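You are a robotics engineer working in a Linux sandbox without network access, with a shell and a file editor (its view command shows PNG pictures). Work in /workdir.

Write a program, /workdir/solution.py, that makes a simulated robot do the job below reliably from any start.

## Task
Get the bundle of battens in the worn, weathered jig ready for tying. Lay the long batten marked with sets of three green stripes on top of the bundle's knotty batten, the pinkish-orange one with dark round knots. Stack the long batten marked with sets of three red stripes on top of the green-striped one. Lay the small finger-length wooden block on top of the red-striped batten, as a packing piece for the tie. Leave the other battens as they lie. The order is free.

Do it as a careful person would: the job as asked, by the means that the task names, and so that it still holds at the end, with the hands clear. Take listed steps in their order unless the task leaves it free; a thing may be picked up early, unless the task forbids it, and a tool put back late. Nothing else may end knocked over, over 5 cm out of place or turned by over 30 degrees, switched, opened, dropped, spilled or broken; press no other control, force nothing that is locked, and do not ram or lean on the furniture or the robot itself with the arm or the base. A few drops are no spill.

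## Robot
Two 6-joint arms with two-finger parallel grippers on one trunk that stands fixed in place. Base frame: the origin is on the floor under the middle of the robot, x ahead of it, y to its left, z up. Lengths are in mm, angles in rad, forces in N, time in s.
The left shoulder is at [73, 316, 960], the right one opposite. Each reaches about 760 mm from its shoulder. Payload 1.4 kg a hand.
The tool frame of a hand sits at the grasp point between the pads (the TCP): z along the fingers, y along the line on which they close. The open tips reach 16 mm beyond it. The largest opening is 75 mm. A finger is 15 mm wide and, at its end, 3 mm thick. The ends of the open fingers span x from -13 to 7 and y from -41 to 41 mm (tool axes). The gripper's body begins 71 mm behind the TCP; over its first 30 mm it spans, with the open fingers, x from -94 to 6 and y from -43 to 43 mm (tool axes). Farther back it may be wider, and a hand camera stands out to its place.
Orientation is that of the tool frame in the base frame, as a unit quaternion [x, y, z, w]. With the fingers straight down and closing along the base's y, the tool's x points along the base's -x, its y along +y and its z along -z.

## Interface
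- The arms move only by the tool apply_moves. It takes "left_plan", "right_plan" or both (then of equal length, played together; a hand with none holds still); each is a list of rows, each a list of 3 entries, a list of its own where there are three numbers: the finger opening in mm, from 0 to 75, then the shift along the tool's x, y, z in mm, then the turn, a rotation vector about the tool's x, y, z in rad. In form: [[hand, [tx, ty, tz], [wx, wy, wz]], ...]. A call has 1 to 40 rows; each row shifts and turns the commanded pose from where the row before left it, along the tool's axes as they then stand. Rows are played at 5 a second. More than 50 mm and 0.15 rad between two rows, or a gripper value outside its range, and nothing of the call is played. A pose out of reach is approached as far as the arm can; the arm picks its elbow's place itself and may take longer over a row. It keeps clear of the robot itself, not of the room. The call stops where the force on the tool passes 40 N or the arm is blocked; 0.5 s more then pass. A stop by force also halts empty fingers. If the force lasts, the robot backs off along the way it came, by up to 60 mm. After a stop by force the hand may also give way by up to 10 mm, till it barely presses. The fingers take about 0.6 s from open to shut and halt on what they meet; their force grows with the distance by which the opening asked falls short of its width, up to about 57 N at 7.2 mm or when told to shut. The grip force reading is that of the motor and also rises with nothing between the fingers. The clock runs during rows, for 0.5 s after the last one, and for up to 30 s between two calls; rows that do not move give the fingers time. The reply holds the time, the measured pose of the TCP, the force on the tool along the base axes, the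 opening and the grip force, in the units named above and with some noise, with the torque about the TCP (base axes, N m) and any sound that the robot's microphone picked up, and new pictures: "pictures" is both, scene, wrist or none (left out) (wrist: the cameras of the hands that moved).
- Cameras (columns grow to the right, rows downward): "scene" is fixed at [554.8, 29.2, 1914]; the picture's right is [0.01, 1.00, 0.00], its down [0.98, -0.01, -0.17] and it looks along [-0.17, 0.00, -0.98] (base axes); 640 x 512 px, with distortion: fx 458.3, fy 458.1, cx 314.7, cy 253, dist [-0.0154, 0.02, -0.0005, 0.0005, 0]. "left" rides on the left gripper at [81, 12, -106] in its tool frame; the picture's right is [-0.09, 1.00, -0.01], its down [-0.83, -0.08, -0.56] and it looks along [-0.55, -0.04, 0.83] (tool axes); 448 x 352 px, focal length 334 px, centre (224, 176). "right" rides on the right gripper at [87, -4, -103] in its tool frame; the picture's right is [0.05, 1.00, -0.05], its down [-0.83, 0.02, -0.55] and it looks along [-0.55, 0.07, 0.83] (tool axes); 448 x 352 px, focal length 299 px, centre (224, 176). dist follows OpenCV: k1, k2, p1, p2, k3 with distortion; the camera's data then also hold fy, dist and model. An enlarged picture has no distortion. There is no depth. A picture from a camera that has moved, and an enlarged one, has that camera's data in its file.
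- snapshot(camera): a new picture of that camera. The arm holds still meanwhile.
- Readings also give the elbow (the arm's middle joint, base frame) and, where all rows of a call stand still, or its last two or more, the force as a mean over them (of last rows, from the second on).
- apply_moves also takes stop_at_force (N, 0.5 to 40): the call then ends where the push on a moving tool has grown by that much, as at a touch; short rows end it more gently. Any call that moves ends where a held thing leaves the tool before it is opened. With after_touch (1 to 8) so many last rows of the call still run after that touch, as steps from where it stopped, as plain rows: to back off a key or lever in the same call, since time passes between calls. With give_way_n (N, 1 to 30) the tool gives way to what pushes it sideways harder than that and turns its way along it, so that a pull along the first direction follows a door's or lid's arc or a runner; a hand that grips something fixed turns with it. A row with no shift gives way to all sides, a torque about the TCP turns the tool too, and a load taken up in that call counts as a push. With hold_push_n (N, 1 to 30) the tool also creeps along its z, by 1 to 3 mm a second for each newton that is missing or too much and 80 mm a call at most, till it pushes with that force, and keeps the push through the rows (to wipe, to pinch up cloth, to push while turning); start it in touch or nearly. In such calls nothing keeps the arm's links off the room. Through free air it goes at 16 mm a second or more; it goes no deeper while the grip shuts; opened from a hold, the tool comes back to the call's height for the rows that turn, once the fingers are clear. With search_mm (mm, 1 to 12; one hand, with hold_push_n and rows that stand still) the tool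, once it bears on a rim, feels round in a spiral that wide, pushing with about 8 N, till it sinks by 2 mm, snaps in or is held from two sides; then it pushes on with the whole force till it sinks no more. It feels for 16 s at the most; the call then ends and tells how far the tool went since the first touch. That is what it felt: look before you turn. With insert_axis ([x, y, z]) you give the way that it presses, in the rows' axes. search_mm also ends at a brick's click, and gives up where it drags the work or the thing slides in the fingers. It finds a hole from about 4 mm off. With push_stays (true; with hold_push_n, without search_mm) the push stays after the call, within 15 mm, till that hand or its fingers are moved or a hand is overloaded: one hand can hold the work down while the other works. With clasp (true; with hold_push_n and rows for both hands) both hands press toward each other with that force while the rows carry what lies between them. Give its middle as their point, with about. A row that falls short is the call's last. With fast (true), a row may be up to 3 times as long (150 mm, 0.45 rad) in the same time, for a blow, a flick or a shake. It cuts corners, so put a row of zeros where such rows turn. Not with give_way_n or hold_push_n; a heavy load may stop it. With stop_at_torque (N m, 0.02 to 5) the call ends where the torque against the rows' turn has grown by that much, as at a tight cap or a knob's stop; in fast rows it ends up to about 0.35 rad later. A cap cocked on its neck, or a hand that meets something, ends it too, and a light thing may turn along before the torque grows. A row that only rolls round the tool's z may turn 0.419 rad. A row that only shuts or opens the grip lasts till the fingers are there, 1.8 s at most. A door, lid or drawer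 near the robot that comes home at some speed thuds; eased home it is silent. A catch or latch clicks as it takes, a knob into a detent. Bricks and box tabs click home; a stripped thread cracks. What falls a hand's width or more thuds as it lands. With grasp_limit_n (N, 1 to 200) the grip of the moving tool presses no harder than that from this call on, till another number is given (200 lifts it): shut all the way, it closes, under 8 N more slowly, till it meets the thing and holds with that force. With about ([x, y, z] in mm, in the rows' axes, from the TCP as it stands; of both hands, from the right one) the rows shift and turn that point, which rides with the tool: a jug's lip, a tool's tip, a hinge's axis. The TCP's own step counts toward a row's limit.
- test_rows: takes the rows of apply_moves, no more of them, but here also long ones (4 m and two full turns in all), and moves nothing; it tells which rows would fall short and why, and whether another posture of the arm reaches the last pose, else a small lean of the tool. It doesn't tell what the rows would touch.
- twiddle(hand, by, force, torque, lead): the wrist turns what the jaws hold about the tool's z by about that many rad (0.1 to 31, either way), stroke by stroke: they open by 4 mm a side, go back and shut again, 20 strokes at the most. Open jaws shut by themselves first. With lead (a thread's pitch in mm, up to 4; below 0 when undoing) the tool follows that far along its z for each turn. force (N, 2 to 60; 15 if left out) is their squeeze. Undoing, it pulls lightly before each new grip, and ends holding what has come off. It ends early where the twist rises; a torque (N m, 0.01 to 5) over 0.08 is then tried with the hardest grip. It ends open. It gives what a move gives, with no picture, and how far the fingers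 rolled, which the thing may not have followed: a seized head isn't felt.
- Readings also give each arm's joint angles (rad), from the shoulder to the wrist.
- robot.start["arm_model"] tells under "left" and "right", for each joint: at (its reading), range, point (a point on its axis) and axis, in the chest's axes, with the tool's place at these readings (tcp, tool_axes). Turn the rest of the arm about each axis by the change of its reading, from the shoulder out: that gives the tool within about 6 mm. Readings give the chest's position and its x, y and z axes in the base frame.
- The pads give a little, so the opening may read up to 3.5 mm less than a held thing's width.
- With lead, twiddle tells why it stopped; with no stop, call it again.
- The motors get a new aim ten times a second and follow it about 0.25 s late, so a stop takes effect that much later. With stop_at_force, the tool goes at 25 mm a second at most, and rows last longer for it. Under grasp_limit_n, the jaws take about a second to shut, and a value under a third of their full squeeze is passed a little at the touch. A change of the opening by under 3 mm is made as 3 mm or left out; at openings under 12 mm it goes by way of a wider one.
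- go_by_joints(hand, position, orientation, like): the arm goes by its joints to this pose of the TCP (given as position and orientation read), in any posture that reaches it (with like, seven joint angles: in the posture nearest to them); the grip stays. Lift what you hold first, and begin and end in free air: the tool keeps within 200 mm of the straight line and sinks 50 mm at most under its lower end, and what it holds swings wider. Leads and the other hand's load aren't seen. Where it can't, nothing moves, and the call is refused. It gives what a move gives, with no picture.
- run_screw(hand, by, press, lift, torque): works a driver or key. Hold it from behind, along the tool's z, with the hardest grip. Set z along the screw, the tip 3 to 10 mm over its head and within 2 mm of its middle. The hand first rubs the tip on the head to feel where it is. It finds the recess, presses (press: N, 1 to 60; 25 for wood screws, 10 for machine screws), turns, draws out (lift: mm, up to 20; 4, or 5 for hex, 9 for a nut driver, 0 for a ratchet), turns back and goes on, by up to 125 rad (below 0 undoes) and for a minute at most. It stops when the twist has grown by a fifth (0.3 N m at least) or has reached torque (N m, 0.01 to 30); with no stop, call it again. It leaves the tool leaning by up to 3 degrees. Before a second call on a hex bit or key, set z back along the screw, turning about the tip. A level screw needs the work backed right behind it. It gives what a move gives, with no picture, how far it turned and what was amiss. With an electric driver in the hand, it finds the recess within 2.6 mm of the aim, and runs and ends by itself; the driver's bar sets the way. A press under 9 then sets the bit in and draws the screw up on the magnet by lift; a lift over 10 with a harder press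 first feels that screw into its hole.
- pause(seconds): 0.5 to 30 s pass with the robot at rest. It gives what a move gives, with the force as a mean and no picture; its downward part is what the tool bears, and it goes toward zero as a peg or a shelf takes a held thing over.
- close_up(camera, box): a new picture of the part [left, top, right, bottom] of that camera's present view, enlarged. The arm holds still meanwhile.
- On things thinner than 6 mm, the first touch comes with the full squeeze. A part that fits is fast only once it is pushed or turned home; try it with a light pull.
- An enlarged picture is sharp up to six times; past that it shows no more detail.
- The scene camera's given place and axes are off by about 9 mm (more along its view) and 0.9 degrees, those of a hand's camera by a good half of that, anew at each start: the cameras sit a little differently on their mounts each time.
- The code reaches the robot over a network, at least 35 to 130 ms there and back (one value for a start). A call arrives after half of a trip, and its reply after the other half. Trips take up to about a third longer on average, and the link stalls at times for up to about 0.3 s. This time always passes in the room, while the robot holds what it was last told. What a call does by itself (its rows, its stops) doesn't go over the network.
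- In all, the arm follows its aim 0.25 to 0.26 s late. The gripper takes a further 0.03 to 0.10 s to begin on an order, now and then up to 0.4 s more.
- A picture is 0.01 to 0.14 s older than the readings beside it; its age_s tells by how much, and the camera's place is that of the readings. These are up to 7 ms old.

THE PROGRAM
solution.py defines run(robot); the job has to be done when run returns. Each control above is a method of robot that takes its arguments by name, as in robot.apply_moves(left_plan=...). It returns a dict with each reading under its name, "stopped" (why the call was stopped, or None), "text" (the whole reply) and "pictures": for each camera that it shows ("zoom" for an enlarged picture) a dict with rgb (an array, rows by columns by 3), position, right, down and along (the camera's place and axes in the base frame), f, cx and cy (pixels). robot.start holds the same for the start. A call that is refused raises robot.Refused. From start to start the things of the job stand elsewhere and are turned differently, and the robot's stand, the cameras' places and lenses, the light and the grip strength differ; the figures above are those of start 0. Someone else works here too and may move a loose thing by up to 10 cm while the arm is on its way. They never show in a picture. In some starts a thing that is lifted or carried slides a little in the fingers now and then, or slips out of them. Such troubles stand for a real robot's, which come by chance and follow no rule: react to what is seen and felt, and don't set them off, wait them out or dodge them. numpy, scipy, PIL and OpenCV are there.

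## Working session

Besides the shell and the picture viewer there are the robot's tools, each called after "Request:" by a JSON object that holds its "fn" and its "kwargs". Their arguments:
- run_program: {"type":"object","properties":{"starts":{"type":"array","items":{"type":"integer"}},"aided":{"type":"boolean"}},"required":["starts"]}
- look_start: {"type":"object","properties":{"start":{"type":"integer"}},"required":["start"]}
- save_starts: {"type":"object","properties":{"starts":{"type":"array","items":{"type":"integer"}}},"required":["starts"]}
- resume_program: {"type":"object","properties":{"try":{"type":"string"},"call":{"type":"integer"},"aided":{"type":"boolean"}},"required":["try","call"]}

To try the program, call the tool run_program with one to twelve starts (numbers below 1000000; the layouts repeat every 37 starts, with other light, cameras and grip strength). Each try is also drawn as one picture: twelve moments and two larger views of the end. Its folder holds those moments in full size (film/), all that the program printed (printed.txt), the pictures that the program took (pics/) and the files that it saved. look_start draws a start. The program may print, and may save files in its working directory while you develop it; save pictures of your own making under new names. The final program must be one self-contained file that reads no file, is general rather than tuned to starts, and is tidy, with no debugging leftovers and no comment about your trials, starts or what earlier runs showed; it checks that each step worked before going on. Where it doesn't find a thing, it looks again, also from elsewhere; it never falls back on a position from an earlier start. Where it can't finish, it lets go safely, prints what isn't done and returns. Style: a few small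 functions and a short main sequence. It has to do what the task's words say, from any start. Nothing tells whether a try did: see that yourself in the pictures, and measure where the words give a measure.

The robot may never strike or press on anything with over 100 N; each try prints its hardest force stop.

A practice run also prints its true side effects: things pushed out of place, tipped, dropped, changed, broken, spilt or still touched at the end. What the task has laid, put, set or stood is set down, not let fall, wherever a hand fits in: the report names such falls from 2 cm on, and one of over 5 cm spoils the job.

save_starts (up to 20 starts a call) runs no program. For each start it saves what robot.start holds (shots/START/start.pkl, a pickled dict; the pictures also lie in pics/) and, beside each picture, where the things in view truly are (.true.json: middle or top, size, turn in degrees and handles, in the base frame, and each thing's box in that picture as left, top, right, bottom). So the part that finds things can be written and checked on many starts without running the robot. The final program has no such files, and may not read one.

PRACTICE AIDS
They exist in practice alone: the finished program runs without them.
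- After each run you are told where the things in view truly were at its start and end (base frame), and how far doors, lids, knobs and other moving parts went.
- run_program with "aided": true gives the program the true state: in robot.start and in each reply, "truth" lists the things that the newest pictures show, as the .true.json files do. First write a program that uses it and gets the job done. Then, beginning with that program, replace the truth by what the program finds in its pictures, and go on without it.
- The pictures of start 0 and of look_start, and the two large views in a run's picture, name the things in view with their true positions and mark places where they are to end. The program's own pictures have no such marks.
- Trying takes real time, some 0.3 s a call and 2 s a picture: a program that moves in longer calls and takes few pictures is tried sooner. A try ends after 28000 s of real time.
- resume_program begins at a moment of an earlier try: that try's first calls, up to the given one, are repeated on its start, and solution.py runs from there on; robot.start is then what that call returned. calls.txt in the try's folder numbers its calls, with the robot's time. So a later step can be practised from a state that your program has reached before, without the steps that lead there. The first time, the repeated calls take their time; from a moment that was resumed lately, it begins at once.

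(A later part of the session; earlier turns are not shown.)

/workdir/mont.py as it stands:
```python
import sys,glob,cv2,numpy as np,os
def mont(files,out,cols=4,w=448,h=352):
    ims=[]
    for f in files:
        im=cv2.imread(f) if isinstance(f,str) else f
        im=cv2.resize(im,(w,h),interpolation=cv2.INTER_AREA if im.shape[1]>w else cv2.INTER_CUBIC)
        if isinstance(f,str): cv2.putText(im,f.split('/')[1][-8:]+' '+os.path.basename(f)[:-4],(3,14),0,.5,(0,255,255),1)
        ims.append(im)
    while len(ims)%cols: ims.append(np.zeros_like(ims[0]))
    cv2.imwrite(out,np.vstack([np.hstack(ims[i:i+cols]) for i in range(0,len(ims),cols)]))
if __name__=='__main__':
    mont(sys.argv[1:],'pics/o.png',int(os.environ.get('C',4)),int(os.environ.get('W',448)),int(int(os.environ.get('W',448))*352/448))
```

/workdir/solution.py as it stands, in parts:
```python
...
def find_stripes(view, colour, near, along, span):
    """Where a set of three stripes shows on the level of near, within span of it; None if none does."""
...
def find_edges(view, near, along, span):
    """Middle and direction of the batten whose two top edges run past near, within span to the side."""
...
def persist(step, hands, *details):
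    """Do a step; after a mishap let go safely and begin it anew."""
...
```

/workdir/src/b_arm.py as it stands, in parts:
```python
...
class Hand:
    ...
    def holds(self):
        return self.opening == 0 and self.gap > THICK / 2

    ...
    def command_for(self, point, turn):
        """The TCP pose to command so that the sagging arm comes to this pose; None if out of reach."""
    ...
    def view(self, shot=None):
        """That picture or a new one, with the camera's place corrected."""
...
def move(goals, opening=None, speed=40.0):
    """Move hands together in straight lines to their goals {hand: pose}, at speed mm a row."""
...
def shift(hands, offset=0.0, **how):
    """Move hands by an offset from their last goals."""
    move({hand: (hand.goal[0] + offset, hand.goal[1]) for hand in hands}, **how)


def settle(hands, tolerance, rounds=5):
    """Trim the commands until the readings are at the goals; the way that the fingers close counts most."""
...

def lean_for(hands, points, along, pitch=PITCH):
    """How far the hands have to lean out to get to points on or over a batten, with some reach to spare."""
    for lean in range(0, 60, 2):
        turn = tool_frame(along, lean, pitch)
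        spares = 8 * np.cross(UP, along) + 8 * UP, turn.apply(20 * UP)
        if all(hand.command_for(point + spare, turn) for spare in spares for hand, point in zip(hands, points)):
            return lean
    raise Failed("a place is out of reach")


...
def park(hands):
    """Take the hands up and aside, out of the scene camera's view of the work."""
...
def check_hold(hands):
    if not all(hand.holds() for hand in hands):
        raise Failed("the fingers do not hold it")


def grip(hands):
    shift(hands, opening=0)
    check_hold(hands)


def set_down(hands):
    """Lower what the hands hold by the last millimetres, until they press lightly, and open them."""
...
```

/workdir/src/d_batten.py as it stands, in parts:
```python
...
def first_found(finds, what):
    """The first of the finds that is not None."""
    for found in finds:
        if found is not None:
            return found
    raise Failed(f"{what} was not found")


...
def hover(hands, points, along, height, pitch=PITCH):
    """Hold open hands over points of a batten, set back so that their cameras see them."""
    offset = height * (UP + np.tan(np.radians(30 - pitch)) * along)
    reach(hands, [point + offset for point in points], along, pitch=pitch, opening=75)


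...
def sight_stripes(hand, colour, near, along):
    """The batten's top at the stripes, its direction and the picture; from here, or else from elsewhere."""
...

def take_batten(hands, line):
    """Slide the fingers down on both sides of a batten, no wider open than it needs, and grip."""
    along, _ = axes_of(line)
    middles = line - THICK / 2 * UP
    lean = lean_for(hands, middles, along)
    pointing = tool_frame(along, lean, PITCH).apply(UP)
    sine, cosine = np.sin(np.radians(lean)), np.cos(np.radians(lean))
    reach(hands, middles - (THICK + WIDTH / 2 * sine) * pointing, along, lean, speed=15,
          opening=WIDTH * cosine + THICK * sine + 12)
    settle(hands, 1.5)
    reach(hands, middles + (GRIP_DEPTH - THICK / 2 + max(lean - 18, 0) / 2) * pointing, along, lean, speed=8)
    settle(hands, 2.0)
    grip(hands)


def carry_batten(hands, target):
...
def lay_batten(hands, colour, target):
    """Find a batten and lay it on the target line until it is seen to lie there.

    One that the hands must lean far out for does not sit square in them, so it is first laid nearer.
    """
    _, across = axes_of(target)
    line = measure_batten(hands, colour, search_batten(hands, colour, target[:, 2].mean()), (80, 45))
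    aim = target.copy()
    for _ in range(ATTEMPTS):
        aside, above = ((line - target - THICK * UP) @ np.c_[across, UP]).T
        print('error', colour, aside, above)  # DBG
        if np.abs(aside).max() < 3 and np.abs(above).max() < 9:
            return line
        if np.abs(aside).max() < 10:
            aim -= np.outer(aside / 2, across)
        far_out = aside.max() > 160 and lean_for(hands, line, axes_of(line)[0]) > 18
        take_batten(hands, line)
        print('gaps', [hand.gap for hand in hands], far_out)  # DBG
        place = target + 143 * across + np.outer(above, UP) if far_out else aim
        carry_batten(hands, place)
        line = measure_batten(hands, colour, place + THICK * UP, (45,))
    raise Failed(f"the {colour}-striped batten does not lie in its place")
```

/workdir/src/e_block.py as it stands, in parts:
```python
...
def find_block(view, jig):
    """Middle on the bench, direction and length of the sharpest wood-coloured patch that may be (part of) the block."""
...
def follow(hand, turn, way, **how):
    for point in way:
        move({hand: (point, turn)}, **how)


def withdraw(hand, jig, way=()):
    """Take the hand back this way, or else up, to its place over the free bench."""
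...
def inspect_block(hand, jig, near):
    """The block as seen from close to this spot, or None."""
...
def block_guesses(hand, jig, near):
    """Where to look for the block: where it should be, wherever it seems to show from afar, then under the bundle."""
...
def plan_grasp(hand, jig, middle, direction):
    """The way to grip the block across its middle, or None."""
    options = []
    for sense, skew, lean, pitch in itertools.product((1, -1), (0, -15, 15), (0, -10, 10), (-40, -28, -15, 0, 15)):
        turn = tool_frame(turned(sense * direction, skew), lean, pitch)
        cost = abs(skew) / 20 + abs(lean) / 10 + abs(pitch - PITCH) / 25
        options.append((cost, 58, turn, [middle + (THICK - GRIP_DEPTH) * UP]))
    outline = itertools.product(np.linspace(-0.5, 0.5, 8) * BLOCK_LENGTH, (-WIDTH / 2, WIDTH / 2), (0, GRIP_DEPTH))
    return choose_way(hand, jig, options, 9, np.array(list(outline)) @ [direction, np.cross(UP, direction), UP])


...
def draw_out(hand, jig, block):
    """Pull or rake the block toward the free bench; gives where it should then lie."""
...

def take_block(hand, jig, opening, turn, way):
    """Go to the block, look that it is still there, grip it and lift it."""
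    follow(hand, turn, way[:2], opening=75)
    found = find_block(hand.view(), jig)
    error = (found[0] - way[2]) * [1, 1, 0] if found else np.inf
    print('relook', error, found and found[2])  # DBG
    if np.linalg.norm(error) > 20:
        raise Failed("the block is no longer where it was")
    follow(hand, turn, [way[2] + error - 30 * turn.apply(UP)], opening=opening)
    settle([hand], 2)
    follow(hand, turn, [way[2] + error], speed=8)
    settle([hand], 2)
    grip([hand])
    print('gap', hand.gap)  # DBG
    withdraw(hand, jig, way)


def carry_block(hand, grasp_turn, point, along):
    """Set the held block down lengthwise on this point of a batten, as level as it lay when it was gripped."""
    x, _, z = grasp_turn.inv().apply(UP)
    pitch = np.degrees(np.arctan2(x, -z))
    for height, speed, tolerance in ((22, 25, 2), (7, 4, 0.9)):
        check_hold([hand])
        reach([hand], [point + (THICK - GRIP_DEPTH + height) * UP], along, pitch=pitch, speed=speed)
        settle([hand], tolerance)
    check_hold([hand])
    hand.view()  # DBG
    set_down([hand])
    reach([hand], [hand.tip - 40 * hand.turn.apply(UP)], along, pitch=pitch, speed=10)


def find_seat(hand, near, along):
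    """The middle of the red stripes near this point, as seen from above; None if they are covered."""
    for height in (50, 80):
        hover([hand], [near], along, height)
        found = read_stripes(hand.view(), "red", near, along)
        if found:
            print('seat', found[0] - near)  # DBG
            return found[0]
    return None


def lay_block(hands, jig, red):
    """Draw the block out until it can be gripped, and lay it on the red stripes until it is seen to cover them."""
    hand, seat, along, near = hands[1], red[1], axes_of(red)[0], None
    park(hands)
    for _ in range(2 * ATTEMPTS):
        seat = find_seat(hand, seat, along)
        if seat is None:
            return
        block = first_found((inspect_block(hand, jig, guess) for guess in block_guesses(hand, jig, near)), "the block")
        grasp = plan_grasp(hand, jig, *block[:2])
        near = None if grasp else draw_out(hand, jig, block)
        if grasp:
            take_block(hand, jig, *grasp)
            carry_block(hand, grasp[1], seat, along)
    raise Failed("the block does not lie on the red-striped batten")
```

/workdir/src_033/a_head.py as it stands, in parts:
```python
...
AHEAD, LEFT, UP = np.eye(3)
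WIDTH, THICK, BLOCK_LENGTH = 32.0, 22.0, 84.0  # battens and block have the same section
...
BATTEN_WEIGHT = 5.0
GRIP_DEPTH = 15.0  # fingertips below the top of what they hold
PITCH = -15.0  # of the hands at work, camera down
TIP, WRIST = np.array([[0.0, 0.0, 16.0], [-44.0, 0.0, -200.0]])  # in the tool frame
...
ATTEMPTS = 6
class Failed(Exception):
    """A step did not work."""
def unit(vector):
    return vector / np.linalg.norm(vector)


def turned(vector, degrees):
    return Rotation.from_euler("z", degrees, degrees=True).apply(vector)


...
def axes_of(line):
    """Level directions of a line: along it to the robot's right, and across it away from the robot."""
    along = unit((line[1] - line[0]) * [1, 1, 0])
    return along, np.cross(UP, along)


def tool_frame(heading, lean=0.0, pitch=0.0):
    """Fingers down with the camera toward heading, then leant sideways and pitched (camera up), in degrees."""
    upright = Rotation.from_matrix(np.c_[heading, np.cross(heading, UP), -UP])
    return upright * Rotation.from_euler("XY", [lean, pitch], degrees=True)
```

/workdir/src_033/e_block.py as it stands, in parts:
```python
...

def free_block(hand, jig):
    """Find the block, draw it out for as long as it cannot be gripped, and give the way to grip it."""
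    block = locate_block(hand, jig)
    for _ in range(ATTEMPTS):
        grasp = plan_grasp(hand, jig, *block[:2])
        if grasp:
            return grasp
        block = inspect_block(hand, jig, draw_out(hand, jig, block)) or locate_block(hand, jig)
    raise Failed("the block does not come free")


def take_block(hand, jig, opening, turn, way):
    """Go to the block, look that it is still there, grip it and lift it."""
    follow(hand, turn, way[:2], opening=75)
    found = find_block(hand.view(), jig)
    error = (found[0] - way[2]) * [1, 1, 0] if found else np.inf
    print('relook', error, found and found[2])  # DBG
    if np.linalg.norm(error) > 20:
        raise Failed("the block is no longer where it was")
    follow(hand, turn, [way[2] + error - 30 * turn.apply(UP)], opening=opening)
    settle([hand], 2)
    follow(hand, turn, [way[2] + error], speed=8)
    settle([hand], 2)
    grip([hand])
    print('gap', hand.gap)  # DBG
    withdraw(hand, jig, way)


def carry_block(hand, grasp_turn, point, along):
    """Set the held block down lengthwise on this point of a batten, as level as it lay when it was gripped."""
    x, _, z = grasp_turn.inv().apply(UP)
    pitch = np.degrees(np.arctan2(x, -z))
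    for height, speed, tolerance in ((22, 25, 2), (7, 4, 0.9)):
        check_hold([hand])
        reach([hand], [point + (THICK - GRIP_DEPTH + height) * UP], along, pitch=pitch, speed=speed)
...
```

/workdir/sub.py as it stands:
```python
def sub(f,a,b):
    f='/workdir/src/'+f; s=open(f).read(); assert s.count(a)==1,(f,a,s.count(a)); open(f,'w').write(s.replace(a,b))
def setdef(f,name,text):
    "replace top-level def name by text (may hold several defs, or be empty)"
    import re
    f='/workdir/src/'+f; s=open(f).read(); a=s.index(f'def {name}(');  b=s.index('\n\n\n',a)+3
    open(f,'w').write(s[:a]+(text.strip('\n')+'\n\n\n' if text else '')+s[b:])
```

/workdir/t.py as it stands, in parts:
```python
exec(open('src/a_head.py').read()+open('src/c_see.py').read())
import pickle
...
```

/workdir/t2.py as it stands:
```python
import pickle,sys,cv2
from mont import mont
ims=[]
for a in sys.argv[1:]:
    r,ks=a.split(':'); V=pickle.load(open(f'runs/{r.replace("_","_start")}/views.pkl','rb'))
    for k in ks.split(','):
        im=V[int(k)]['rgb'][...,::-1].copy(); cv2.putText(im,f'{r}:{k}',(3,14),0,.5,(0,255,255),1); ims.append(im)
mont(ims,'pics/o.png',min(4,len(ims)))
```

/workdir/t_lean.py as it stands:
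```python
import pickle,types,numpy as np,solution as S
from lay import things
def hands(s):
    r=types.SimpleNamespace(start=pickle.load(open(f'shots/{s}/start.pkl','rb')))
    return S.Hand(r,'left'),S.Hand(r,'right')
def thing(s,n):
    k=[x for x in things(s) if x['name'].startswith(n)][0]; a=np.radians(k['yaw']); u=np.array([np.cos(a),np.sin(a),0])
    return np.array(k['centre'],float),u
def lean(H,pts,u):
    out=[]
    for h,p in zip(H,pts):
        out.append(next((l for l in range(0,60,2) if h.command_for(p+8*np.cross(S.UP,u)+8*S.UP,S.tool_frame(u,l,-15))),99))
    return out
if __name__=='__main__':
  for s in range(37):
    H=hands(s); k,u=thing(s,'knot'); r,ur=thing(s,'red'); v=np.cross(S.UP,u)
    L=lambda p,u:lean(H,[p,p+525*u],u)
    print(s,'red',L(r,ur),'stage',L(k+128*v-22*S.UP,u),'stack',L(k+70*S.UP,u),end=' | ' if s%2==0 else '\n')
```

```bash
cd /workdir && cp -r src src_035 && cat > ed.py <<'EOF'
from sub import *
setdef('b_arm.py','lean_for','''
def frame_for(hands, points, heading, pitch=PITCH):
    """The tool frame for points on or over a batten: leant, or else skewed, until there is some reach to spare."""
    for skew, lean in itertools.product(range(0, 25, 6), sorted(range(-30, 60, 2), key=abs)):
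        turn = tool_frame(turned(heading, skew), lean, pitch)
        spares = 8 * (AHEAD + UP), turn.apply(20 * UP)
        if all(hand.command_for(point + spare, turn) for spare in spares for hand, point in zip(hands, points)):
            return turn
    raise Failed("a place is out of reach")
''')
setdef('b_arm.py','reach','''
def reach(hands, points, heading, pitch=PITCH, turn=None, **how):
    """Bring the fingertips to points on or over a batten."""
    turn = frame_for(hands, points, heading, pitch) if turn is None else turn
    move({hand: (point, turn) for hand, point in zip(hands, points)}, **how)
''')
sub('a_head.py','''    return upright * Rotation.from_euler("XY", [lean, pitch], degrees=True)
''','''    return upright * Rotation.from_euler("XY", [lean, pitch], degrees=True)


def tilts_of(turn):
    """Lean and pitch of a tool frame, in degrees."""
    x, y, z = turn.inv().apply(UP)
    return np.degrees([np.arcsin(-y), np.arctan2(x, -z)])
''')
setdef('d_batten.py','take_batten','''
def take_batten(hands, line):
    """Slide the fingers down on both sides of a batten, no wider open than it needs, and grip."""
    along, _ = axes_of(line)
    middles = line - THICK / 2 * UP
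    turn = frame_for(hands, middles, along)
    pointing, lean = turn.apply(UP), abs(tilts_of(turn)[0])
    sine, cosine = np.sin(np.radians(lean)), np.cos(np.radians(lean))
    reach(hands, middles - (THICK + WIDTH / 2 * sine) * pointing, along, turn=turn, speed=15,
          opening=WIDTH * cosine + THICK * sine + 12)
    settle(hands, 1.5)
    reach(hands, middles + (GRIP_DEPTH - THICK / 2 + max(lean - 18, 0) / 2) * pointing, along, turn=turn, speed=8)
    settle(hands, 2.0)
    grip(hands)
''')
sub('d_batten.py','lean_for(hands, line, axes_of(line)[0]) > 18','tilts_of(frame_for(hands, line, axes_of(line)[0]))[0] > 19')
sub('d_batten.py','along, pitch=pitch, opening=75','along, pitch, opening=75')
sub('a_head.py','GRIP_DEPTH = 15.0','BLOCK_OPENING = 58.0\nGRIP_DEPTH = 15.0')
sub('e_block.py','options.append((cost, 58,','options.append((cost, BLOCK_OPENING,')
setdef('e_block.py','take_block','''
def free_block(hand, jig):
    """Find the block, draw it out for as long as it cannot be gripped, and give the way to grip it."""
    near = None
    for _ in range(ATTEMPTS):
        block = first_found((inspect_block(hand, jig, guess) for guess in block_guesses(hand, jig, near)), "the block")
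        grasp = plan_grasp(hand, jig, *block[:2])
        if grasp:
            return grasp
        near = draw_out(hand, jig, block)
    raise Failed("the block does not come free")


def close_on(hand, point, turn):
    """Slide the open fingers down to a point and shut them."""
    for back, speed in ((30, 25), (0, 8)):
        move({hand: (point - back * turn.apply(UP), turn)}, opening=BLOCK_OPENING, speed=speed)
        settle([hand], 2)
    shift([hand], opening=0)
    print('gap', hand.gap)  # DBG


def take_block(hand, jig, turn, way):
    """Go to the block, look that it is still there, grip it and lift it."""
    move({hand: jig.aloft}, opening=75)
    follow(hand, turn, way[:2])
    found = find_block(hand.view(), jig)
    error = (found[0] - way[2]) * [1, 1, 0] if found else np.inf
    print('relook', error, found and found[2])  # DBG
    if np.linalg.norm(error) > 20:
        raise Failed("the block is no longer where it was")
    close_on(hand, way[2] + error, turn)
    withdraw(hand, jig, way)
''')
setdef('e_block.py','carry_block','''
def carry_block(hand, point, heading, pitch):
    """Set the held block down lengthwise on this point of a batten, with the hand pitched as it took it."""
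    for height, speed, tolerance in ((20, 25, 2), (7, 4, 0.9)):
        check_hold([hand])
        reach([hand], [point + (THICK - GRIP_DEPTH + height) * UP], heading, pitch, speed=speed)
        settle([hand], tolerance)
    check_hold([hand])
    hand.view()  # DBG
    set_down([hand])
    reach([hand], [hand.tip - 40 * hand.turn.apply(UP)], heading, pitch, speed=10)
''')
setdef('e_block.py','find_seat','''
def trace_batten(hand, near, heading):
    """Two points on the red batten's top: at the stripes near this hand, and in front of the robot's middle."""
    hover([hand], [near], heading, 50)
    stripes = spot = sight_stripes(hand, "red", near, heading)[0]
    for _ in range(3):
        spot = spot - min(spot[1] / heading[1], 170) * heading
        hover([hand], [spot], heading, 45)
        print('trace', spot, end=' ')  # DBG
        spot = find_edges(hand.view(), spot, heading, 12)[0]
        print('traced', spot)  # DBG
    park([hand])
    return stripes, spot


def centre_block(hands, spot, seat):
    """With the left hand, feel for the block from a spot of the red batten on, and move it to the seat."""
    hand, heading = hands[0], unit(seat - spot)
    park([hand])
    hover([hand], [spot], heading, 60)
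    for point in np.linspace(spot, seat, 9) + (THICK - GRIP_DEPTH) * UP:
        close_on(hand, point, frame_for([hand], [point], heading, RELAY_PITCH))
        if hand.holds():
            break
        shift([hand], opening=BLOCK_OPENING)
    shift([hand], 18 * UP, speed=10)
    carry_block(hand, seat, heading, RELAY_PITCH)
    hover([hand], [seat], heading, 60)
    if find_stripes(hand.view(), "red", seat, heading, 100) is not None:
        raise Failed("the block does not cover the red stripes")
''')
setdef('e_block.py','lay_block','''
def lay_block(hands, jig, red):
    """Lay the block on the middle of the red batten. The right hand sets it on there where the left one gets it."""
    (left, right), (along, _) = hands, axes_of(red)
    park(hands)
    _, turn, way = free_block(right, jig)
    seat, left_spot = trace_batten(left, red[0], -along)
    _, right_spot = trace_batten(right, red[1], along)
    take_block(right, jig, turn, way)
    carry_block(right, right_spot, along, tilts_of(turn)[1])
    park([right])
    persist(centre_block, hands, left_spot, seat)
''')
sub('a_head.py','PITCH = -15.0  # of the hands at work, camera down','PITCH, RELAY_PITCH = -15.0, -10.0  # of the hands at work, camera down')
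EOF
python ed.py && ./build.sh && python -c "
import solution as S
print(S.tilts_of(S.tool_frame(-S.LEFT,20,-15)))"; grep -h -i -E "slip|left the|no longer" runs/012_start27/log.txt runs/017_start21/log.txt | cut -c1-250
```

```text
939 solution.py
[ 20. -15.]
stopped in row 4 (right hand): the held thing left the tool; the commanded pose is now the measured one  mv shift<settle<carry_batten | l [422. 452. 899.] e[-2.7 -0.  -6.6] r[ 0.3  0.9 -1.2] t[0. 0. 0.] ln0 g31.8 | r [445. -80. 917.] e[-0.2 -0.2  3.7
lay_batten: a move was stopped: stopped in row 4 (right hand): the held thing left the tool; the commanded pose is now the measured one
stopped in row 3 (right hand): the held thing left the tool; the commanded pose is now the measured one  mv reach<carry_batten<lay_batten | l [422. 450. 888.] e[-1.8 -1.9 -5.7] r[-0.4  1.6 -0.8] t[0. 0. 0.] ln0 g31.8 | r [445. -79. 906.] e[3.8 3.5 6.
lay_batten: a move was stopped: stopped in row 3 (right hand): the held thing left the tool; the commanded pose is now the measured one
stopped in row 8 (left hand): the held thing left the tool; the commanded pose is now the measured one  mv reach<carry_batten<lay_batten | l [608. 480. 854.] e[34.4 25.9 20.8] r[  0.7 -18.    0.7] t[0. 0. 0.] ln-26 g0.0 | r [625. -58. 851.] e[51.  23
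lay_batten: a move was stopped: stopped in row 8 (left hand): the held thing left the tool; the commanded pose is now the measured one
```

Request:
{"fn": "run_program", "kwargs": {"starts": [67,69,40]}}

```text
start 67: the program ran to its end; ended at 379 s after 279 calls; force stops 6, the hardest at 48 N; side effects: none; picture: runs/036_start67/film.png
truly, at the start (base frame, mm): green-marked batten middle [484.0, 408.0, 882.0], turned -90.0 degrees; knotty batten middle [415.0, 395.0, 860.0], turned -90.0 degrees; red-marked batten middle [544.0, 399.0, 838.0], turned -90.0 degrees; short batten end middle [421.0, -376.0, 778.0], turned -154.0 degrees; wooden batten middle [415.0, 399.0, 838.0], turned -90.0 degrees; wooden batten middle [448.0, 398.0, 860.0], turned -90.0 degrees; wooden batten middle [448.0, 395.0, 838.0], turned -90.0 degrees; wooden batten middle [481.0, 409.0, 860.0], turned -90.0 degrees; wooden batten middle [481.0, 391.0, 838.0], turned -90.0 degrees
truly, at the end (base frame, mm): green-marked batten middle [415.0, 410.0, 882.0], turned -90.0 degrees; knotty batten middle [415.0, 395.0, 860.0], turned -90.0 degrees; red-marked batten middle [415.0, 409.0, 904.0], turned -90.0 degrees; short batten end middle [421.0, -376.0, 778.0], turned -154.0 degrees; wooden batten middle [415.0, 399.0, 838.0], turned -90.0 degrees; wooden batten middle [448.0, 398.0, 860.0], turned -90.0 degrees; wooden batten middle [448.0, 395.0, 838.0], turned -90.0 degrees; wooden batten middle [481.0, 409.0, 860.0], turned -90.0 degrees; wooden batten middle [481.0, 391.0, 838.0], turned -90.0 degrees

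start 69: the program ran to its end; ended at 416 s after 297 calls; force stops 6, the hardest at 67 N; side effects: none; picture: runs/036_start69/film.png
truly, at the start (base frame, mm): green-marked batten middle [418.0, 493.0, 894.0], turned -84.0 degrees; knotty batten middle [352.0, 473.0, 872.0], turned -85.0 degrees; red-marked batten middle [479.0, 491.0, 850.0], turned -84.0 degrees; short batten end middle [494.0, -320.0, 790.0], turned -60.0 degrees; wooden batten middle [351.0, 477.0, 850.0], turned -85.0 degrees; wooden batten middle [384.0, 480.0, 872.0], turned -85.0 degrees; wooden batten middle [384.0, 477.0, 850.0], turned -85.0 degrees; wooden batten middle [415.0, 494.0, 872.0], turned -85.0 degrees; wooden batten middle [417.0, 476.0, 850.0], turned -85.0 degrees
truly, at the end (base frame, mm): green-marked batten middle [352.0, 489.0, 894.0], turned -85.0 degrees; knotty batten middle [352.0, 473.0, 872.0], turned -85.0 degrees; red-marked batten middle [352.0, 487.0, 916.0], turned -85.0 degrees; short batten end middle [494.0, -320.0, 790.0], turned -60.0 degrees; wooden batten middle [351.0, 477.0, 850.0], turned -85.0 degrees; wooden batten middle [384.0, 480.0, 872.0], turned -85.0 degrees; wooden batten middle [384.0, 477.0, 850.0], turned -85.0 degrees; wooden batten middle [415.0, 494.0, 872.0], turned -85.0 degrees; wooden batten middle [417.0, 476.0, 850.0], turned -85.0 degrees

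start 40: the program ran to its end; ended at 762 s after 470 calls; force stops 4, the hardest at 64 N; side effects: none; picture: runs/036_start40/film.png
truly, at the start (base frame, mm): green-marked batten middle [616.0, 349.0, 886.0], turned -93.0 degrees; knotty batten middle [547.0, 339.0, 864.0], turned -93.0 degrees; red-marked batten middle [685.0, 354.0, 842.0], turned -94.0 degrees; short batten end middle [591.0, -581.0, 782.0], turned -101.0 degrees; wooden batten middle [547.0, 343.0, 842.0], turned -93.0 degrees; wooden batten middle [580.0, 341.0, 864.0], turned -93.0 degrees; wooden batten middle [580.0, 338.0, 842.0], turned -93.0 degrees; wooden batten middle [613.0, 351.0, 864.0], turned -93.0 degrees; wooden batten middle [612.0, 332.0, 842.0], turned -93.0 degrees
truly, at the end (base frame, mm): green-marked batten middle [547.0, 354.0, 886.0], turned -94.0 degrees; knotty batten middle [545.0, 339.0, 864.0], turned -93.0 degrees; red-marked batten middle [551.0, 353.0, 908.0], turned -93.0 degrees; short batten end middle [528.0, -10.0, 930.0], turned 86.0 degrees; wooden batten middle [547.0, 343.0, 842.0], turned -93.0 degrees
```

```bash
cd /workdir && for s in 67 40; do echo == $s; awk '/^block/{f=1} f' runs/036_start$s/log.txt | cut -c1-260 | head -24; done; grep -E "^[a-z_]+: " runs/036_start40/log.txt | cut -c1-200
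```

```text
== 67
block [113.5   6. ] 117.0 78
  mv follow<withdraw<inspect_block | r [ 355. -362.  889.] e[-2.3  0.1 -4. ] r[ 0.2  0.3 -0. ] t[0. 0. 0.] ln-0 g74.8
  mv follow<withdraw<inspect_block | r [ 355. -362.  889.] e[-2.3  0.1 -4. ] r[ 0.2  0.3 -0. ] t[0. 0. 0.] ln-0 g74.8
  mv withdraw<inspect_block<<genexpr> | r [ 433. -370.  947.] e[-0.5  0.2  3.3] r[ 0.1 -0.7  0.3] t[0. 0. 0.] ln0 g74.8
way58.0 [0. 0.] 0.0 37 0 [113.   6.   7.] hlp [-63.  -0. -15.] low 49.0
  mv reach<hover<trace_batten | l [409. 467. 965.] e[-0.8 -0.2  3.2] r[ 0.3 -0.5  0.5] t[0. 0. 0.] ln4 g74.8
view 52 left
  mv reach<hover<trace_batten | l [410. 286. 957.] e[-0.9 -1.   1.3] r[-0.5  0.7 -0.1] t[0. 0. 0.] ln0 g74.8
trace [410.4 241.3 912.2] view 53 left
traced [408.9 241.3 912.2]
  mv reach<hover<trace_batten | l [410. 116. 957.] e[-2.6 52.3 10.3] r[7.8 0.  0.8] t[0. 0. 0.] ln0 g74.8
trace [409.9  71.3 912.2] view 54 left
traced [406.4  71.3 912.2]
stopped in row 3 (left hand): the force on the tool passed its limit at 40 N (the readings are from after the stop); the commanded pose is now the measured one  mv reach<hover<trace_batten | l [407.  45. 957.] e[  6.2 125.2  29.4] r[21.1 -1.6 -0.6] t[0. 0. 0.]
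lay_block: a move was stopped: stopped in row 3 (left hand): the force on the tool passed its limit at 40 N (the readings are from after the stop); the commanded pose is now the measured one
  mv rise<park<lay_block | r [ 420. -370.  992.] e[-0.6  1.2 -2.4] r[ 0.4 -0.   0.1] t[0. 0. 0.] ln0 g74.8
  mv stand_by<park<lay_block | l [330. 350. 995.] e[ -7.3  -7.6 -10.8] r[-1.8  1.4  0.7] t[0. 0. 0.] ln0 g74.8 | r [ 330. -350.  995.] e[ 2.3 -0.2  1.5] r[ 0.2 -0.7  0.4] t[0. 0. 0.] ln0 g74.8
  mv stand_by<park<lay_block | l [170. 520. 995.] e[-10.4  -9.6 -15.6] r[-1.7  1.2  1.4] t[0. 0. 0.] ln0 g74.8 | r [ 170. -520.  995.] e[-1.4  1.1 -2.3] r[ 0.1 -0.7  0.2] t[0. 0. 0.] ln0 g74.8
resync left [-10.4  -9.6 -15.6]
  mv stand_by<park<block_guesses | r [ 330. -350.  995.] e[-1.2  1.4  0.3] r[ 0.4 -0.6  0.5] t[0. 0. 0.] ln0 g74.8
  mv stand_by<park<block_guesses | r [ 170. -520.  995.] e[-1.8 -0.9 -2.8] r[-0.  -0.6  0.3] t[0. 0. 0.] ln0 g74.8
view 55 scene
  mv inspect_block<<genexpr><first_found | r [ 433. -370.  947.] e[-2.2  1.6  3.5] r[ 0.4 -0.8  0.6] t[0. 0. 0.] ln0 g74.8
way75 [0. 0.] 4.0 54 0 [102. -42.  79.] hlp [-90.   0. -20.] low 119.0
== 40
block [262.3  94.2] 172.0 83
  mv follow<withdraw<inspect_block | r [ 518. -570.  889.] e[-0.   4.2 -4.5] r[ 0.3 -0.1 -0.1] t[0. 0. 0.] ln-10 g74.8
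  mv follow<withdraw<inspect_block | r [ 518. -570.  889.] e[-0.   4.2 -4.5] r[ 0.3 -0.1 -0.1] t[0. 0. 0.] ln-10 g74.8
  mv withdraw<inspect_block<<genexpr> | r [ 514. -417.  949.] e[-1.5  1.  -8.9] r[0.1 0.8 0.5] t[0. 0. 0.] ln0 g74.8
way58.0 [0. 0.] 2.0 53 0 [262.  94.   7.] hlp [172. -10. -40.] low 32.0
  mv reach<hover<trace_batten | l [547. 413. 970.] e[-1.1  3.1  2.5] r[ 0.5 -0.4  0.7] t[0. 0. 0.] ln16 g74.8
view 70 left
  mv reach<hover<trace_batten | l [538. 234. 965.] e[0.4 1.5 0.8] r[-0.  -0.9 -0.4] t[0. 0. 0.] ln10 g74.8
trace [535.8 189.1 920.3] view 71 left
traced [531.8 189.3 920.3]
  mv reach<hover<trace_batten | l [525.  64. 965.] e[ 3.8 58.5 15.5] r[ 7.4 -1.3  2.8] t[0. 0. 0.] ln14 g74.8
trace [522.8  19.5 920.3] view 72 left
traced [522.8  19.5 920.3]
  mv reach<hover<trace_batten | l [524.  45. 965.] e[ 5.9 77.5 20.2] r[ 9.9 -1.3  3.6] t[0. 0. 0.] ln16 g74.8
trace [521.8   0.  920.3] view 73 left
traced [521.8   0.  920.3]
  mv rise<park<trace_batten | l [516.  48. 993.] e[12.6 57.7 11.8] r[ 8.8 -3.   3.6] t[0. 0. 0.] ln16 g74.6
  mv stand_by<park<trace_batten | l [330. 350. 995.] e[ 4.1  2.2 -2.2] r[ 0.4 -0.  -0.8] t[0. 0. 0.] ln0 g74.8
  mv stand_by<park<trace_batten | l [170. 520. 995.] e[-0.1  3.2 -1.3] r[0.5 0.2 0.2] t[0. 0. 0.] ln0 g74.8
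  mv reach<hover<trace_batten | r [ 514. -213.  968.] e[-0.8  1.8  5.1] r[ 0.1 -0.5 -0.6] t[0. 0. 0.] ln-6 g74.8
view 74 right
  mv reach<hover<trace_batten | r [520. -45. 963.] e[-4.   2.1  3.7] r[0.2 0.1 0.7] t[0. 0. 0.] ln-16 g74.8
trace [522.8   0.  918. ] view 75 right
traced [524.3  -0.1 918. ]
lay_batten: a hand is held up
lay_batten: a hand is held up
lay_batten: a hand is held up
centre_block: a hand is held up
centre_block: a move was stopped: stopped in row 3 (left hand): the force on the tool passed its limit at 51 N (the readings are from after the stop); the commanded pose is now the measured one
centre_block: a move was stopped: stopped in row 2 (left hand): the force on the tool passed its limit at 40 N (the readings are from after the stop); the commanded pose is now the measured one
centre_block: a hand is held up
centre_block: a move was stopped: stopped in row 3 (left hand): the force on the tool passed its limit at 64 N (the readings are from after the stop); the commanded pose is now the measured one
centre_block: a move was stopped: stopped in row 2 (left hand): the force on the tool passed its limit at 40 N (the readings are from after the stop); the commanded pose is now the measured one
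lay_block: centre_block was given up
lay_block: the block was not found
lay_block: the block was not found
lay_block: the block was not found
lay_block: the block was not found
lay_block: the block was not found
```

View /workdir/runs/036_start67/film.png

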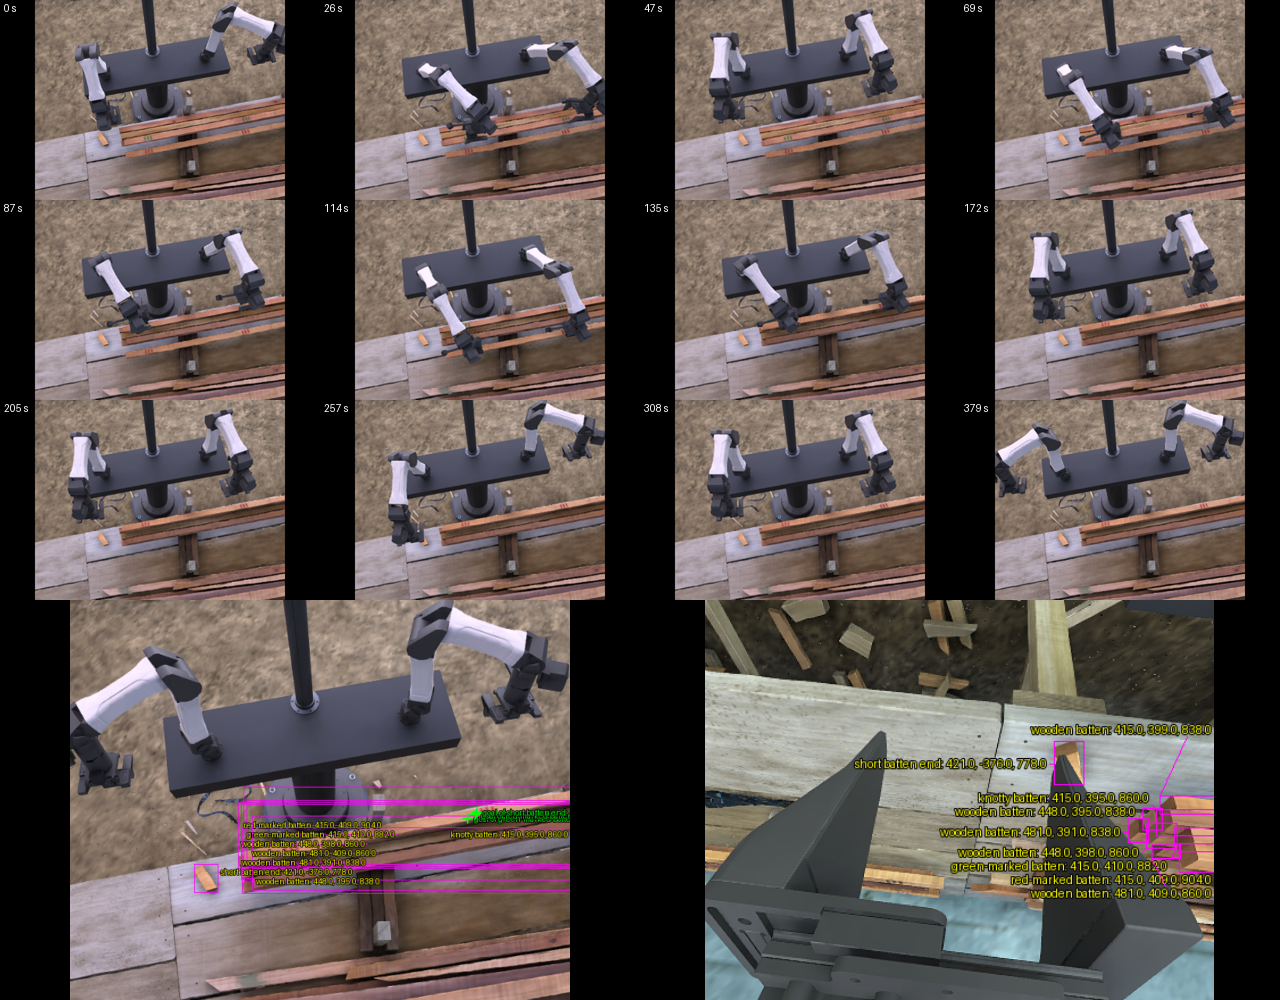

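```bash
cd /workdir && python t2.py 036_67:52,53,54 036_40:70,71,72,75,77
```

```text
(no output)
```

View /workdir/pics/o.png

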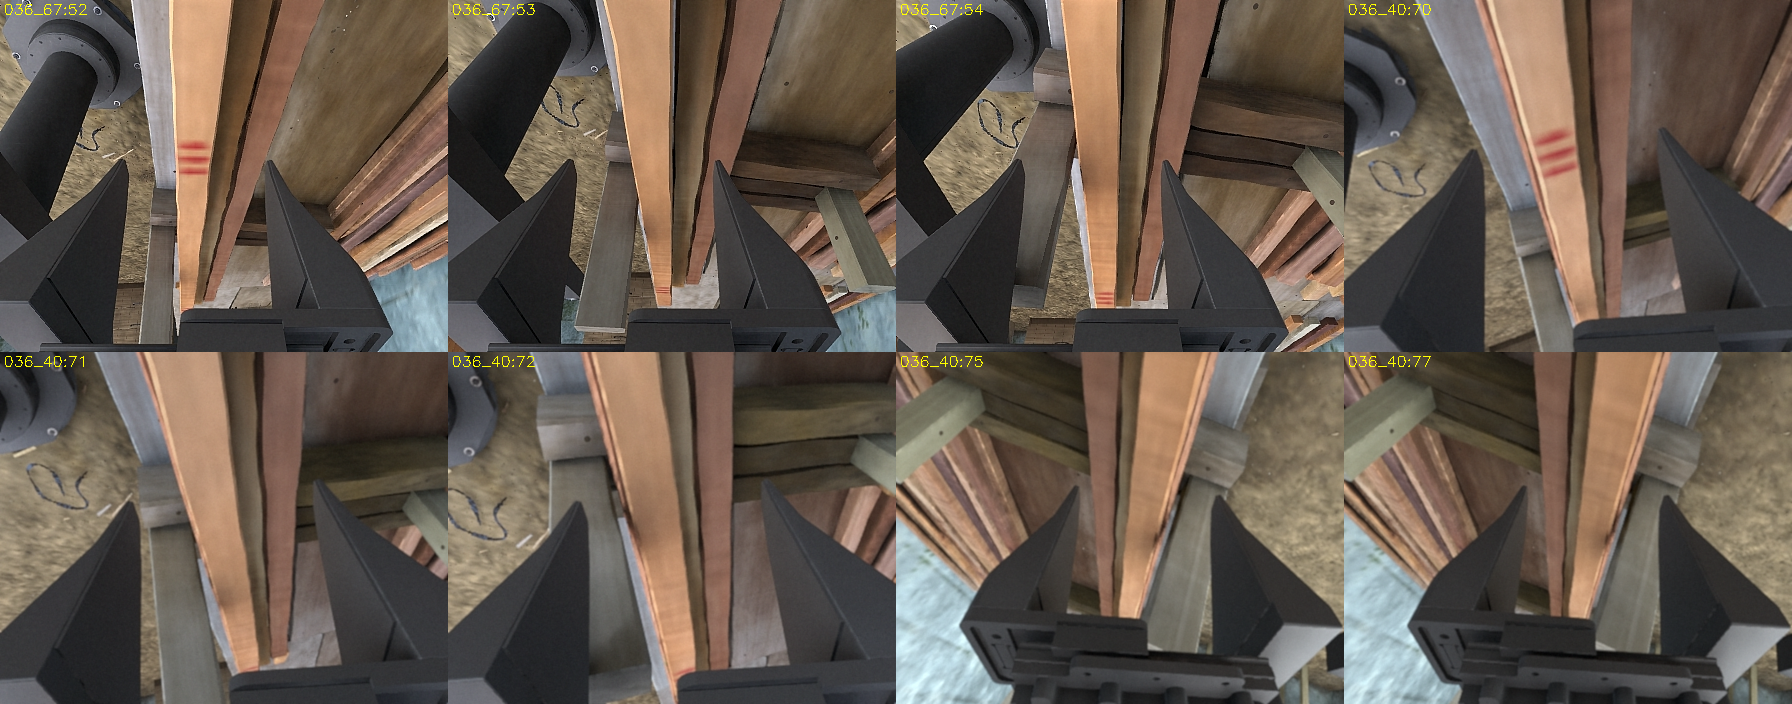

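```bash
cd /workdir && cat > tm4.py <<'EOF'
import pickle,numpy as np,solution as S,cv2
from mont import mont
V=pickle.load(open('runs/036_start67/views.pkl','rb'))
ims=[]
for k in (52,53,54,47):
    im=cv2.resize(V[k]['rgb'][...,::-1],None,fx=2,fy=2)
    for x in range(0,896,100): cv2.line(im,(x,0),(x,8),(0,255,255)); cv2.putText(im,str(x//2),(x,20),0,.4,(0,255,255))
    for y in range(0,704,100): cv2.line(im,(0,y),(8,y),(0,255,255)); cv2.putText(im,str(y//2),(10,y),0,.4,(0,255,255))
    ims.append(im)
mont(ims,'pics/o.png',2)
EOF
python tm4.py; grep -E "^knotty|^error" runs/036_start67/log.txt
```

```text
knotty [ 411.6  416.9  872.   412.3 -114.6  871.3]
knotty [ 411.6  416.9  872.   412.3 -114.6  871.3]
error green [64.4 71. ] [0. 0.]
error green [-3.  -0.5] [-0.2  0.3]
error red [129.9 131.8] [-66.5 -66.7]
error red [-2. -5.] [-0.4 -0.3]
error red [1. 1.] [-0.3 -0.5]
```

View /workdir/pics/o.png

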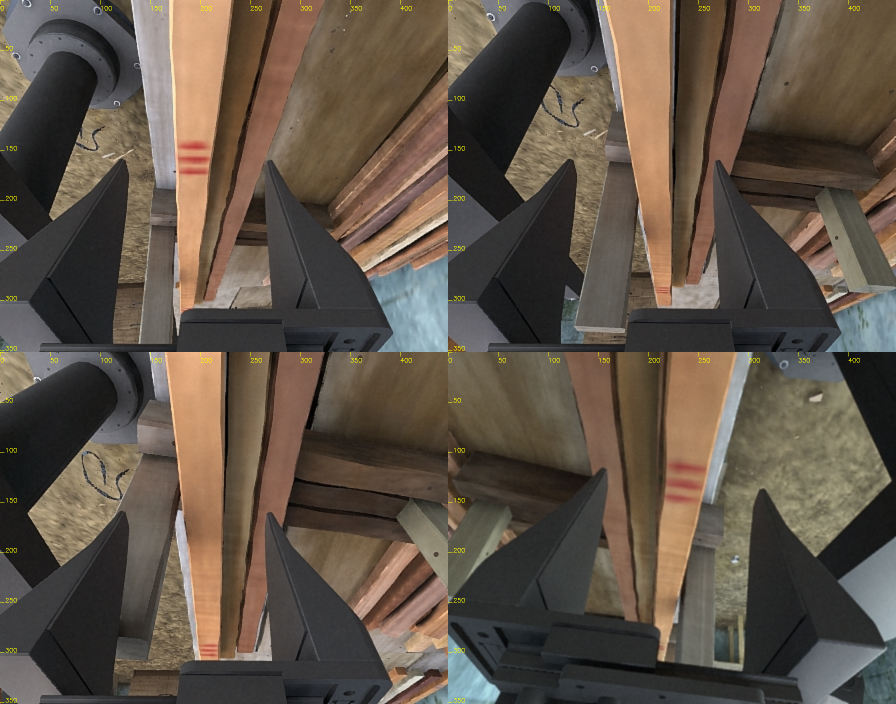

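```bash
cd /workdir && cat > tm5.py <<'EOF'
import pickle,numpy as np,solution as S
V=pickle.load(open('runs/036_start67/views.pkl','rb'))
def ray(k,c,r):
    v=V[k]; return v['position'], (c-v['cx'])/v['f']*v['right']+(r-v['cy'])/v['f']*v['down']+v['along']
def xy(obs):
    A=[];b=[]
    for o in obs:
        p,d=ray(*o); n=S.unit(np.array([d[1],-d[0]])); A.append(n); b.append(n@p[:2])
    return np.linalg.lstsq(np.array(A),np.array(b),rcond=None)[:2]
print('inner',xy([(52,170,345),(53,178,328),(54,141,290)]))
print('outer',xy([(52,140,345),(53,128,325)]))
def aty(o,y):
    p,d=ray(*o); return p+d*(y-p[1])/d[1]
def atz(o,z):
    p,d=ray(*o); return p+d*(z-p[2])/d[2]
for y in (40,60,80): print(y,aty((53,178,328),y),aty((53,128,325),y),aty((52,170,345),y),aty((52,140,345),y))
print('foot',atz((53,162,163),828),atz((53,186,163),828),atz((52,152,226),828),atz((54,143,103),828),atz((54,170,105),828))
for y in (0,20,40): print(y,aty((47,238,300),y),aty((47,266,300),y))
EOF
python tm5.py
```

```text
inner (array([386.1, 147.7]), array([3.6]))
outer (array([345.5, 144.6]), array([], dtype=float64))
40 [372.1  40.  999.7] [313.   40.  996.9] [381.1  40.  997.7] [331.8  40.  994.1]
60 [ 375.    60.  1002.6] [319.2  60.  999.9] [ 381.9   60.  1000.2] [334.4  60.  996.6]
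80 [ 377.9   80.  1005.4] [ 325.4   80.  1002.9] [ 382.6   80.  1002.6] [337.   80.  999.2]
foot [345.1 135.6 828. ] [375.9 136.  828. ] [347.1 142.6 828. ] [342.1 129.4 828. ] [369.  127.6 828. ]
0 [ 385.1    0.  1000.4] [360.5   0.  997.6]
20 [383.   20.  996.5] [356.6  20.  993.5]
40 [381.   40.  992.6] [352.6  40.  989.4]
```

```bash
cd /workdir && cat > tm3.py <<'EOF'
import numpy as np,solution as S
from t_lean import thing,hands
def lf(H,P,along,pitch):
    try: t=S.frame_for(H,P,along,pitch)
    except S.Failed: return 'X'
    l,p=S.tilts_of(t); sk=np.degrees((t*S.tool_frame(along,l,p).inv()).as_rotvec()[2])
    return f'{l:.0f}'+(f's{sk:.0f}' if abs(sk)>1 else '')
for s in [0,2,3,7,10,11,14,19,21,25,26,29,32,40,42,103,71]:
    k,ku=thing(s,'knot'); H=hands(s)[:1]; st=k+55*S.UP+512*ku; m=st-525*ku; v=np.cross(S.UP,ku)
    P=(-20,-25,-30,-35)
    print(s,st[:2].round(),'pick',*[lf(H,[st+7*S.UP],-ku,q) for q in P],'| hov',lf(H,[st+45*S.UP-45*ku],-ku,-15),'| det',*[lf(H,[st+27*S.UP-42*ku+55*v],-ku,q) for q in P],'| det2',*[lf(H,[m+27*S.UP+120*ku+55*v],-ku,q) for q in P],'| mid',*[lf(H,[m+10*S.UP],-ku,q) for q in P],'| hov',lf(H,[m+45*S.UP-45*ku],-ku,-15))
EOF
python tm3.py
```

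```text
0 [ 422. -157.] pick -22 -18 -12 -8 | hov -22 | det -28 -24 -20 -16 | det2 -8 -8 -8 -10 | mid -4 -6 -6s6 -8s6 | hov -10
2 [ 453. -126.] pick -20 -16 -10 -6 | hov -20 | det -26 -22 -18 -14 | det2 -4 -6 -6 -6 | mid -2 -4 -4s6 -6s6 | hov -8
3 [ 420. -167.] pick -26 -20 -14 -8 | hov -26 | det -28 -24 -20 -16 | det2 -2 -2 -2 -2 | mid 0 -2 -4 -2s6 | hov -6
7 [450. -46.] pick -4 -0 -0 -0 | hov -8 | det -12 -8 -4 -0 | det2 -2 -4 -6 -8 | mid -2s6 -4s6 -4s12 -6s12 | hov -8s6
10 [460. -78.] pick -12 -8 -2 0 | hov -14 | det -18 -14 -10 -6 | det2 -2 -2 -4 -4 | mid -0 -2 -2s6 -2s12 | hov -6s6
11 [ 410. -102.] pick -8 -4 0 -0 | hov -10 | det -14 -10 -6 -2 | det2 -2 -4 -4 -6 | mid -2 -2s6 -6s6 -4s12 | hov -6s6
14 [436. -66.] pick -4 -0 -0 -0 | hov -8 | det -12 -8 -4 -2 | det2 -4 -4 -6 -8 | mid -2s6 -4s6 -4s12 -6s12 | hov -8s6
19 [417. -67.] pick -2 0 0 -0 | hov -6 | det -8 -2 0 -0 | det2 -0 0 0 -0 | mid -0 -0s6 -0s6 0s12 | hov -4s6
21 [475. -68.] pick -14 -8 -4 0 | hov -14 | det -20 -16 -12 -10 | det2 -6 -6 -8 -8 | mid -4 -4s6 -6s6 -6s12 | hov -8s6
25 [ 366. -155.] pick -12 -6 -0 0 | hov -12 | det -16 -12 -8 -2 | det2 0 -0 -0 0 | mid 0 -0 -0s6 -2s6 | hov -4
26 [464. -97.] pick -18 -12 -6 -0 | hov -18 | det -22 -16 -12 -8 | det2 -0 0 0 -0 | mid -0 0 -2 -0s6 | hov -2
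29 [ 407. -164.] pick -24 -18 -12 -6 | hov -24 | det -26 -22 -18 -14 | det2 -2 -2 -2 -2 | mid 0 -2 -4 -2s6 | hov -6
32 [397. -37.] pick -0 0 -0 -0 | hov -0 | det -0 0 -0 -0 | det2 -0 0 -2 -4 | mid -0s6 -0s12 0s18 -0s18 | hov -4s12
40 [ 520. -172.] pick X X X -30 | hov X | det X X X X | det2 -16 -16 -18 -18 | mid -10 -12 -14 -16 | hov -16
42 [ 469. -133.] pick -26 -20 -16 -10 | hov -26 | det -30 -26 -22 -18 | det2 -6 -6 -8 -8 | mid -4 -6 -8 -6s6 | hov -8
103 [ 457. -166.] pick -30 -26 -20 -16 | hov -30 | det X -30 -26 -22 | det2 -6 -6 -6 -6 | mid -2 -4 -6 -8 | hov -8
71 [ 405. -109.] pick -10 -4 0 -0 | hov -12 | det -14 -10 -6 -0 | det2 -0 -0 0 -2 | mid -0 -2 -2s6 -0s12 | hov -4s6
```

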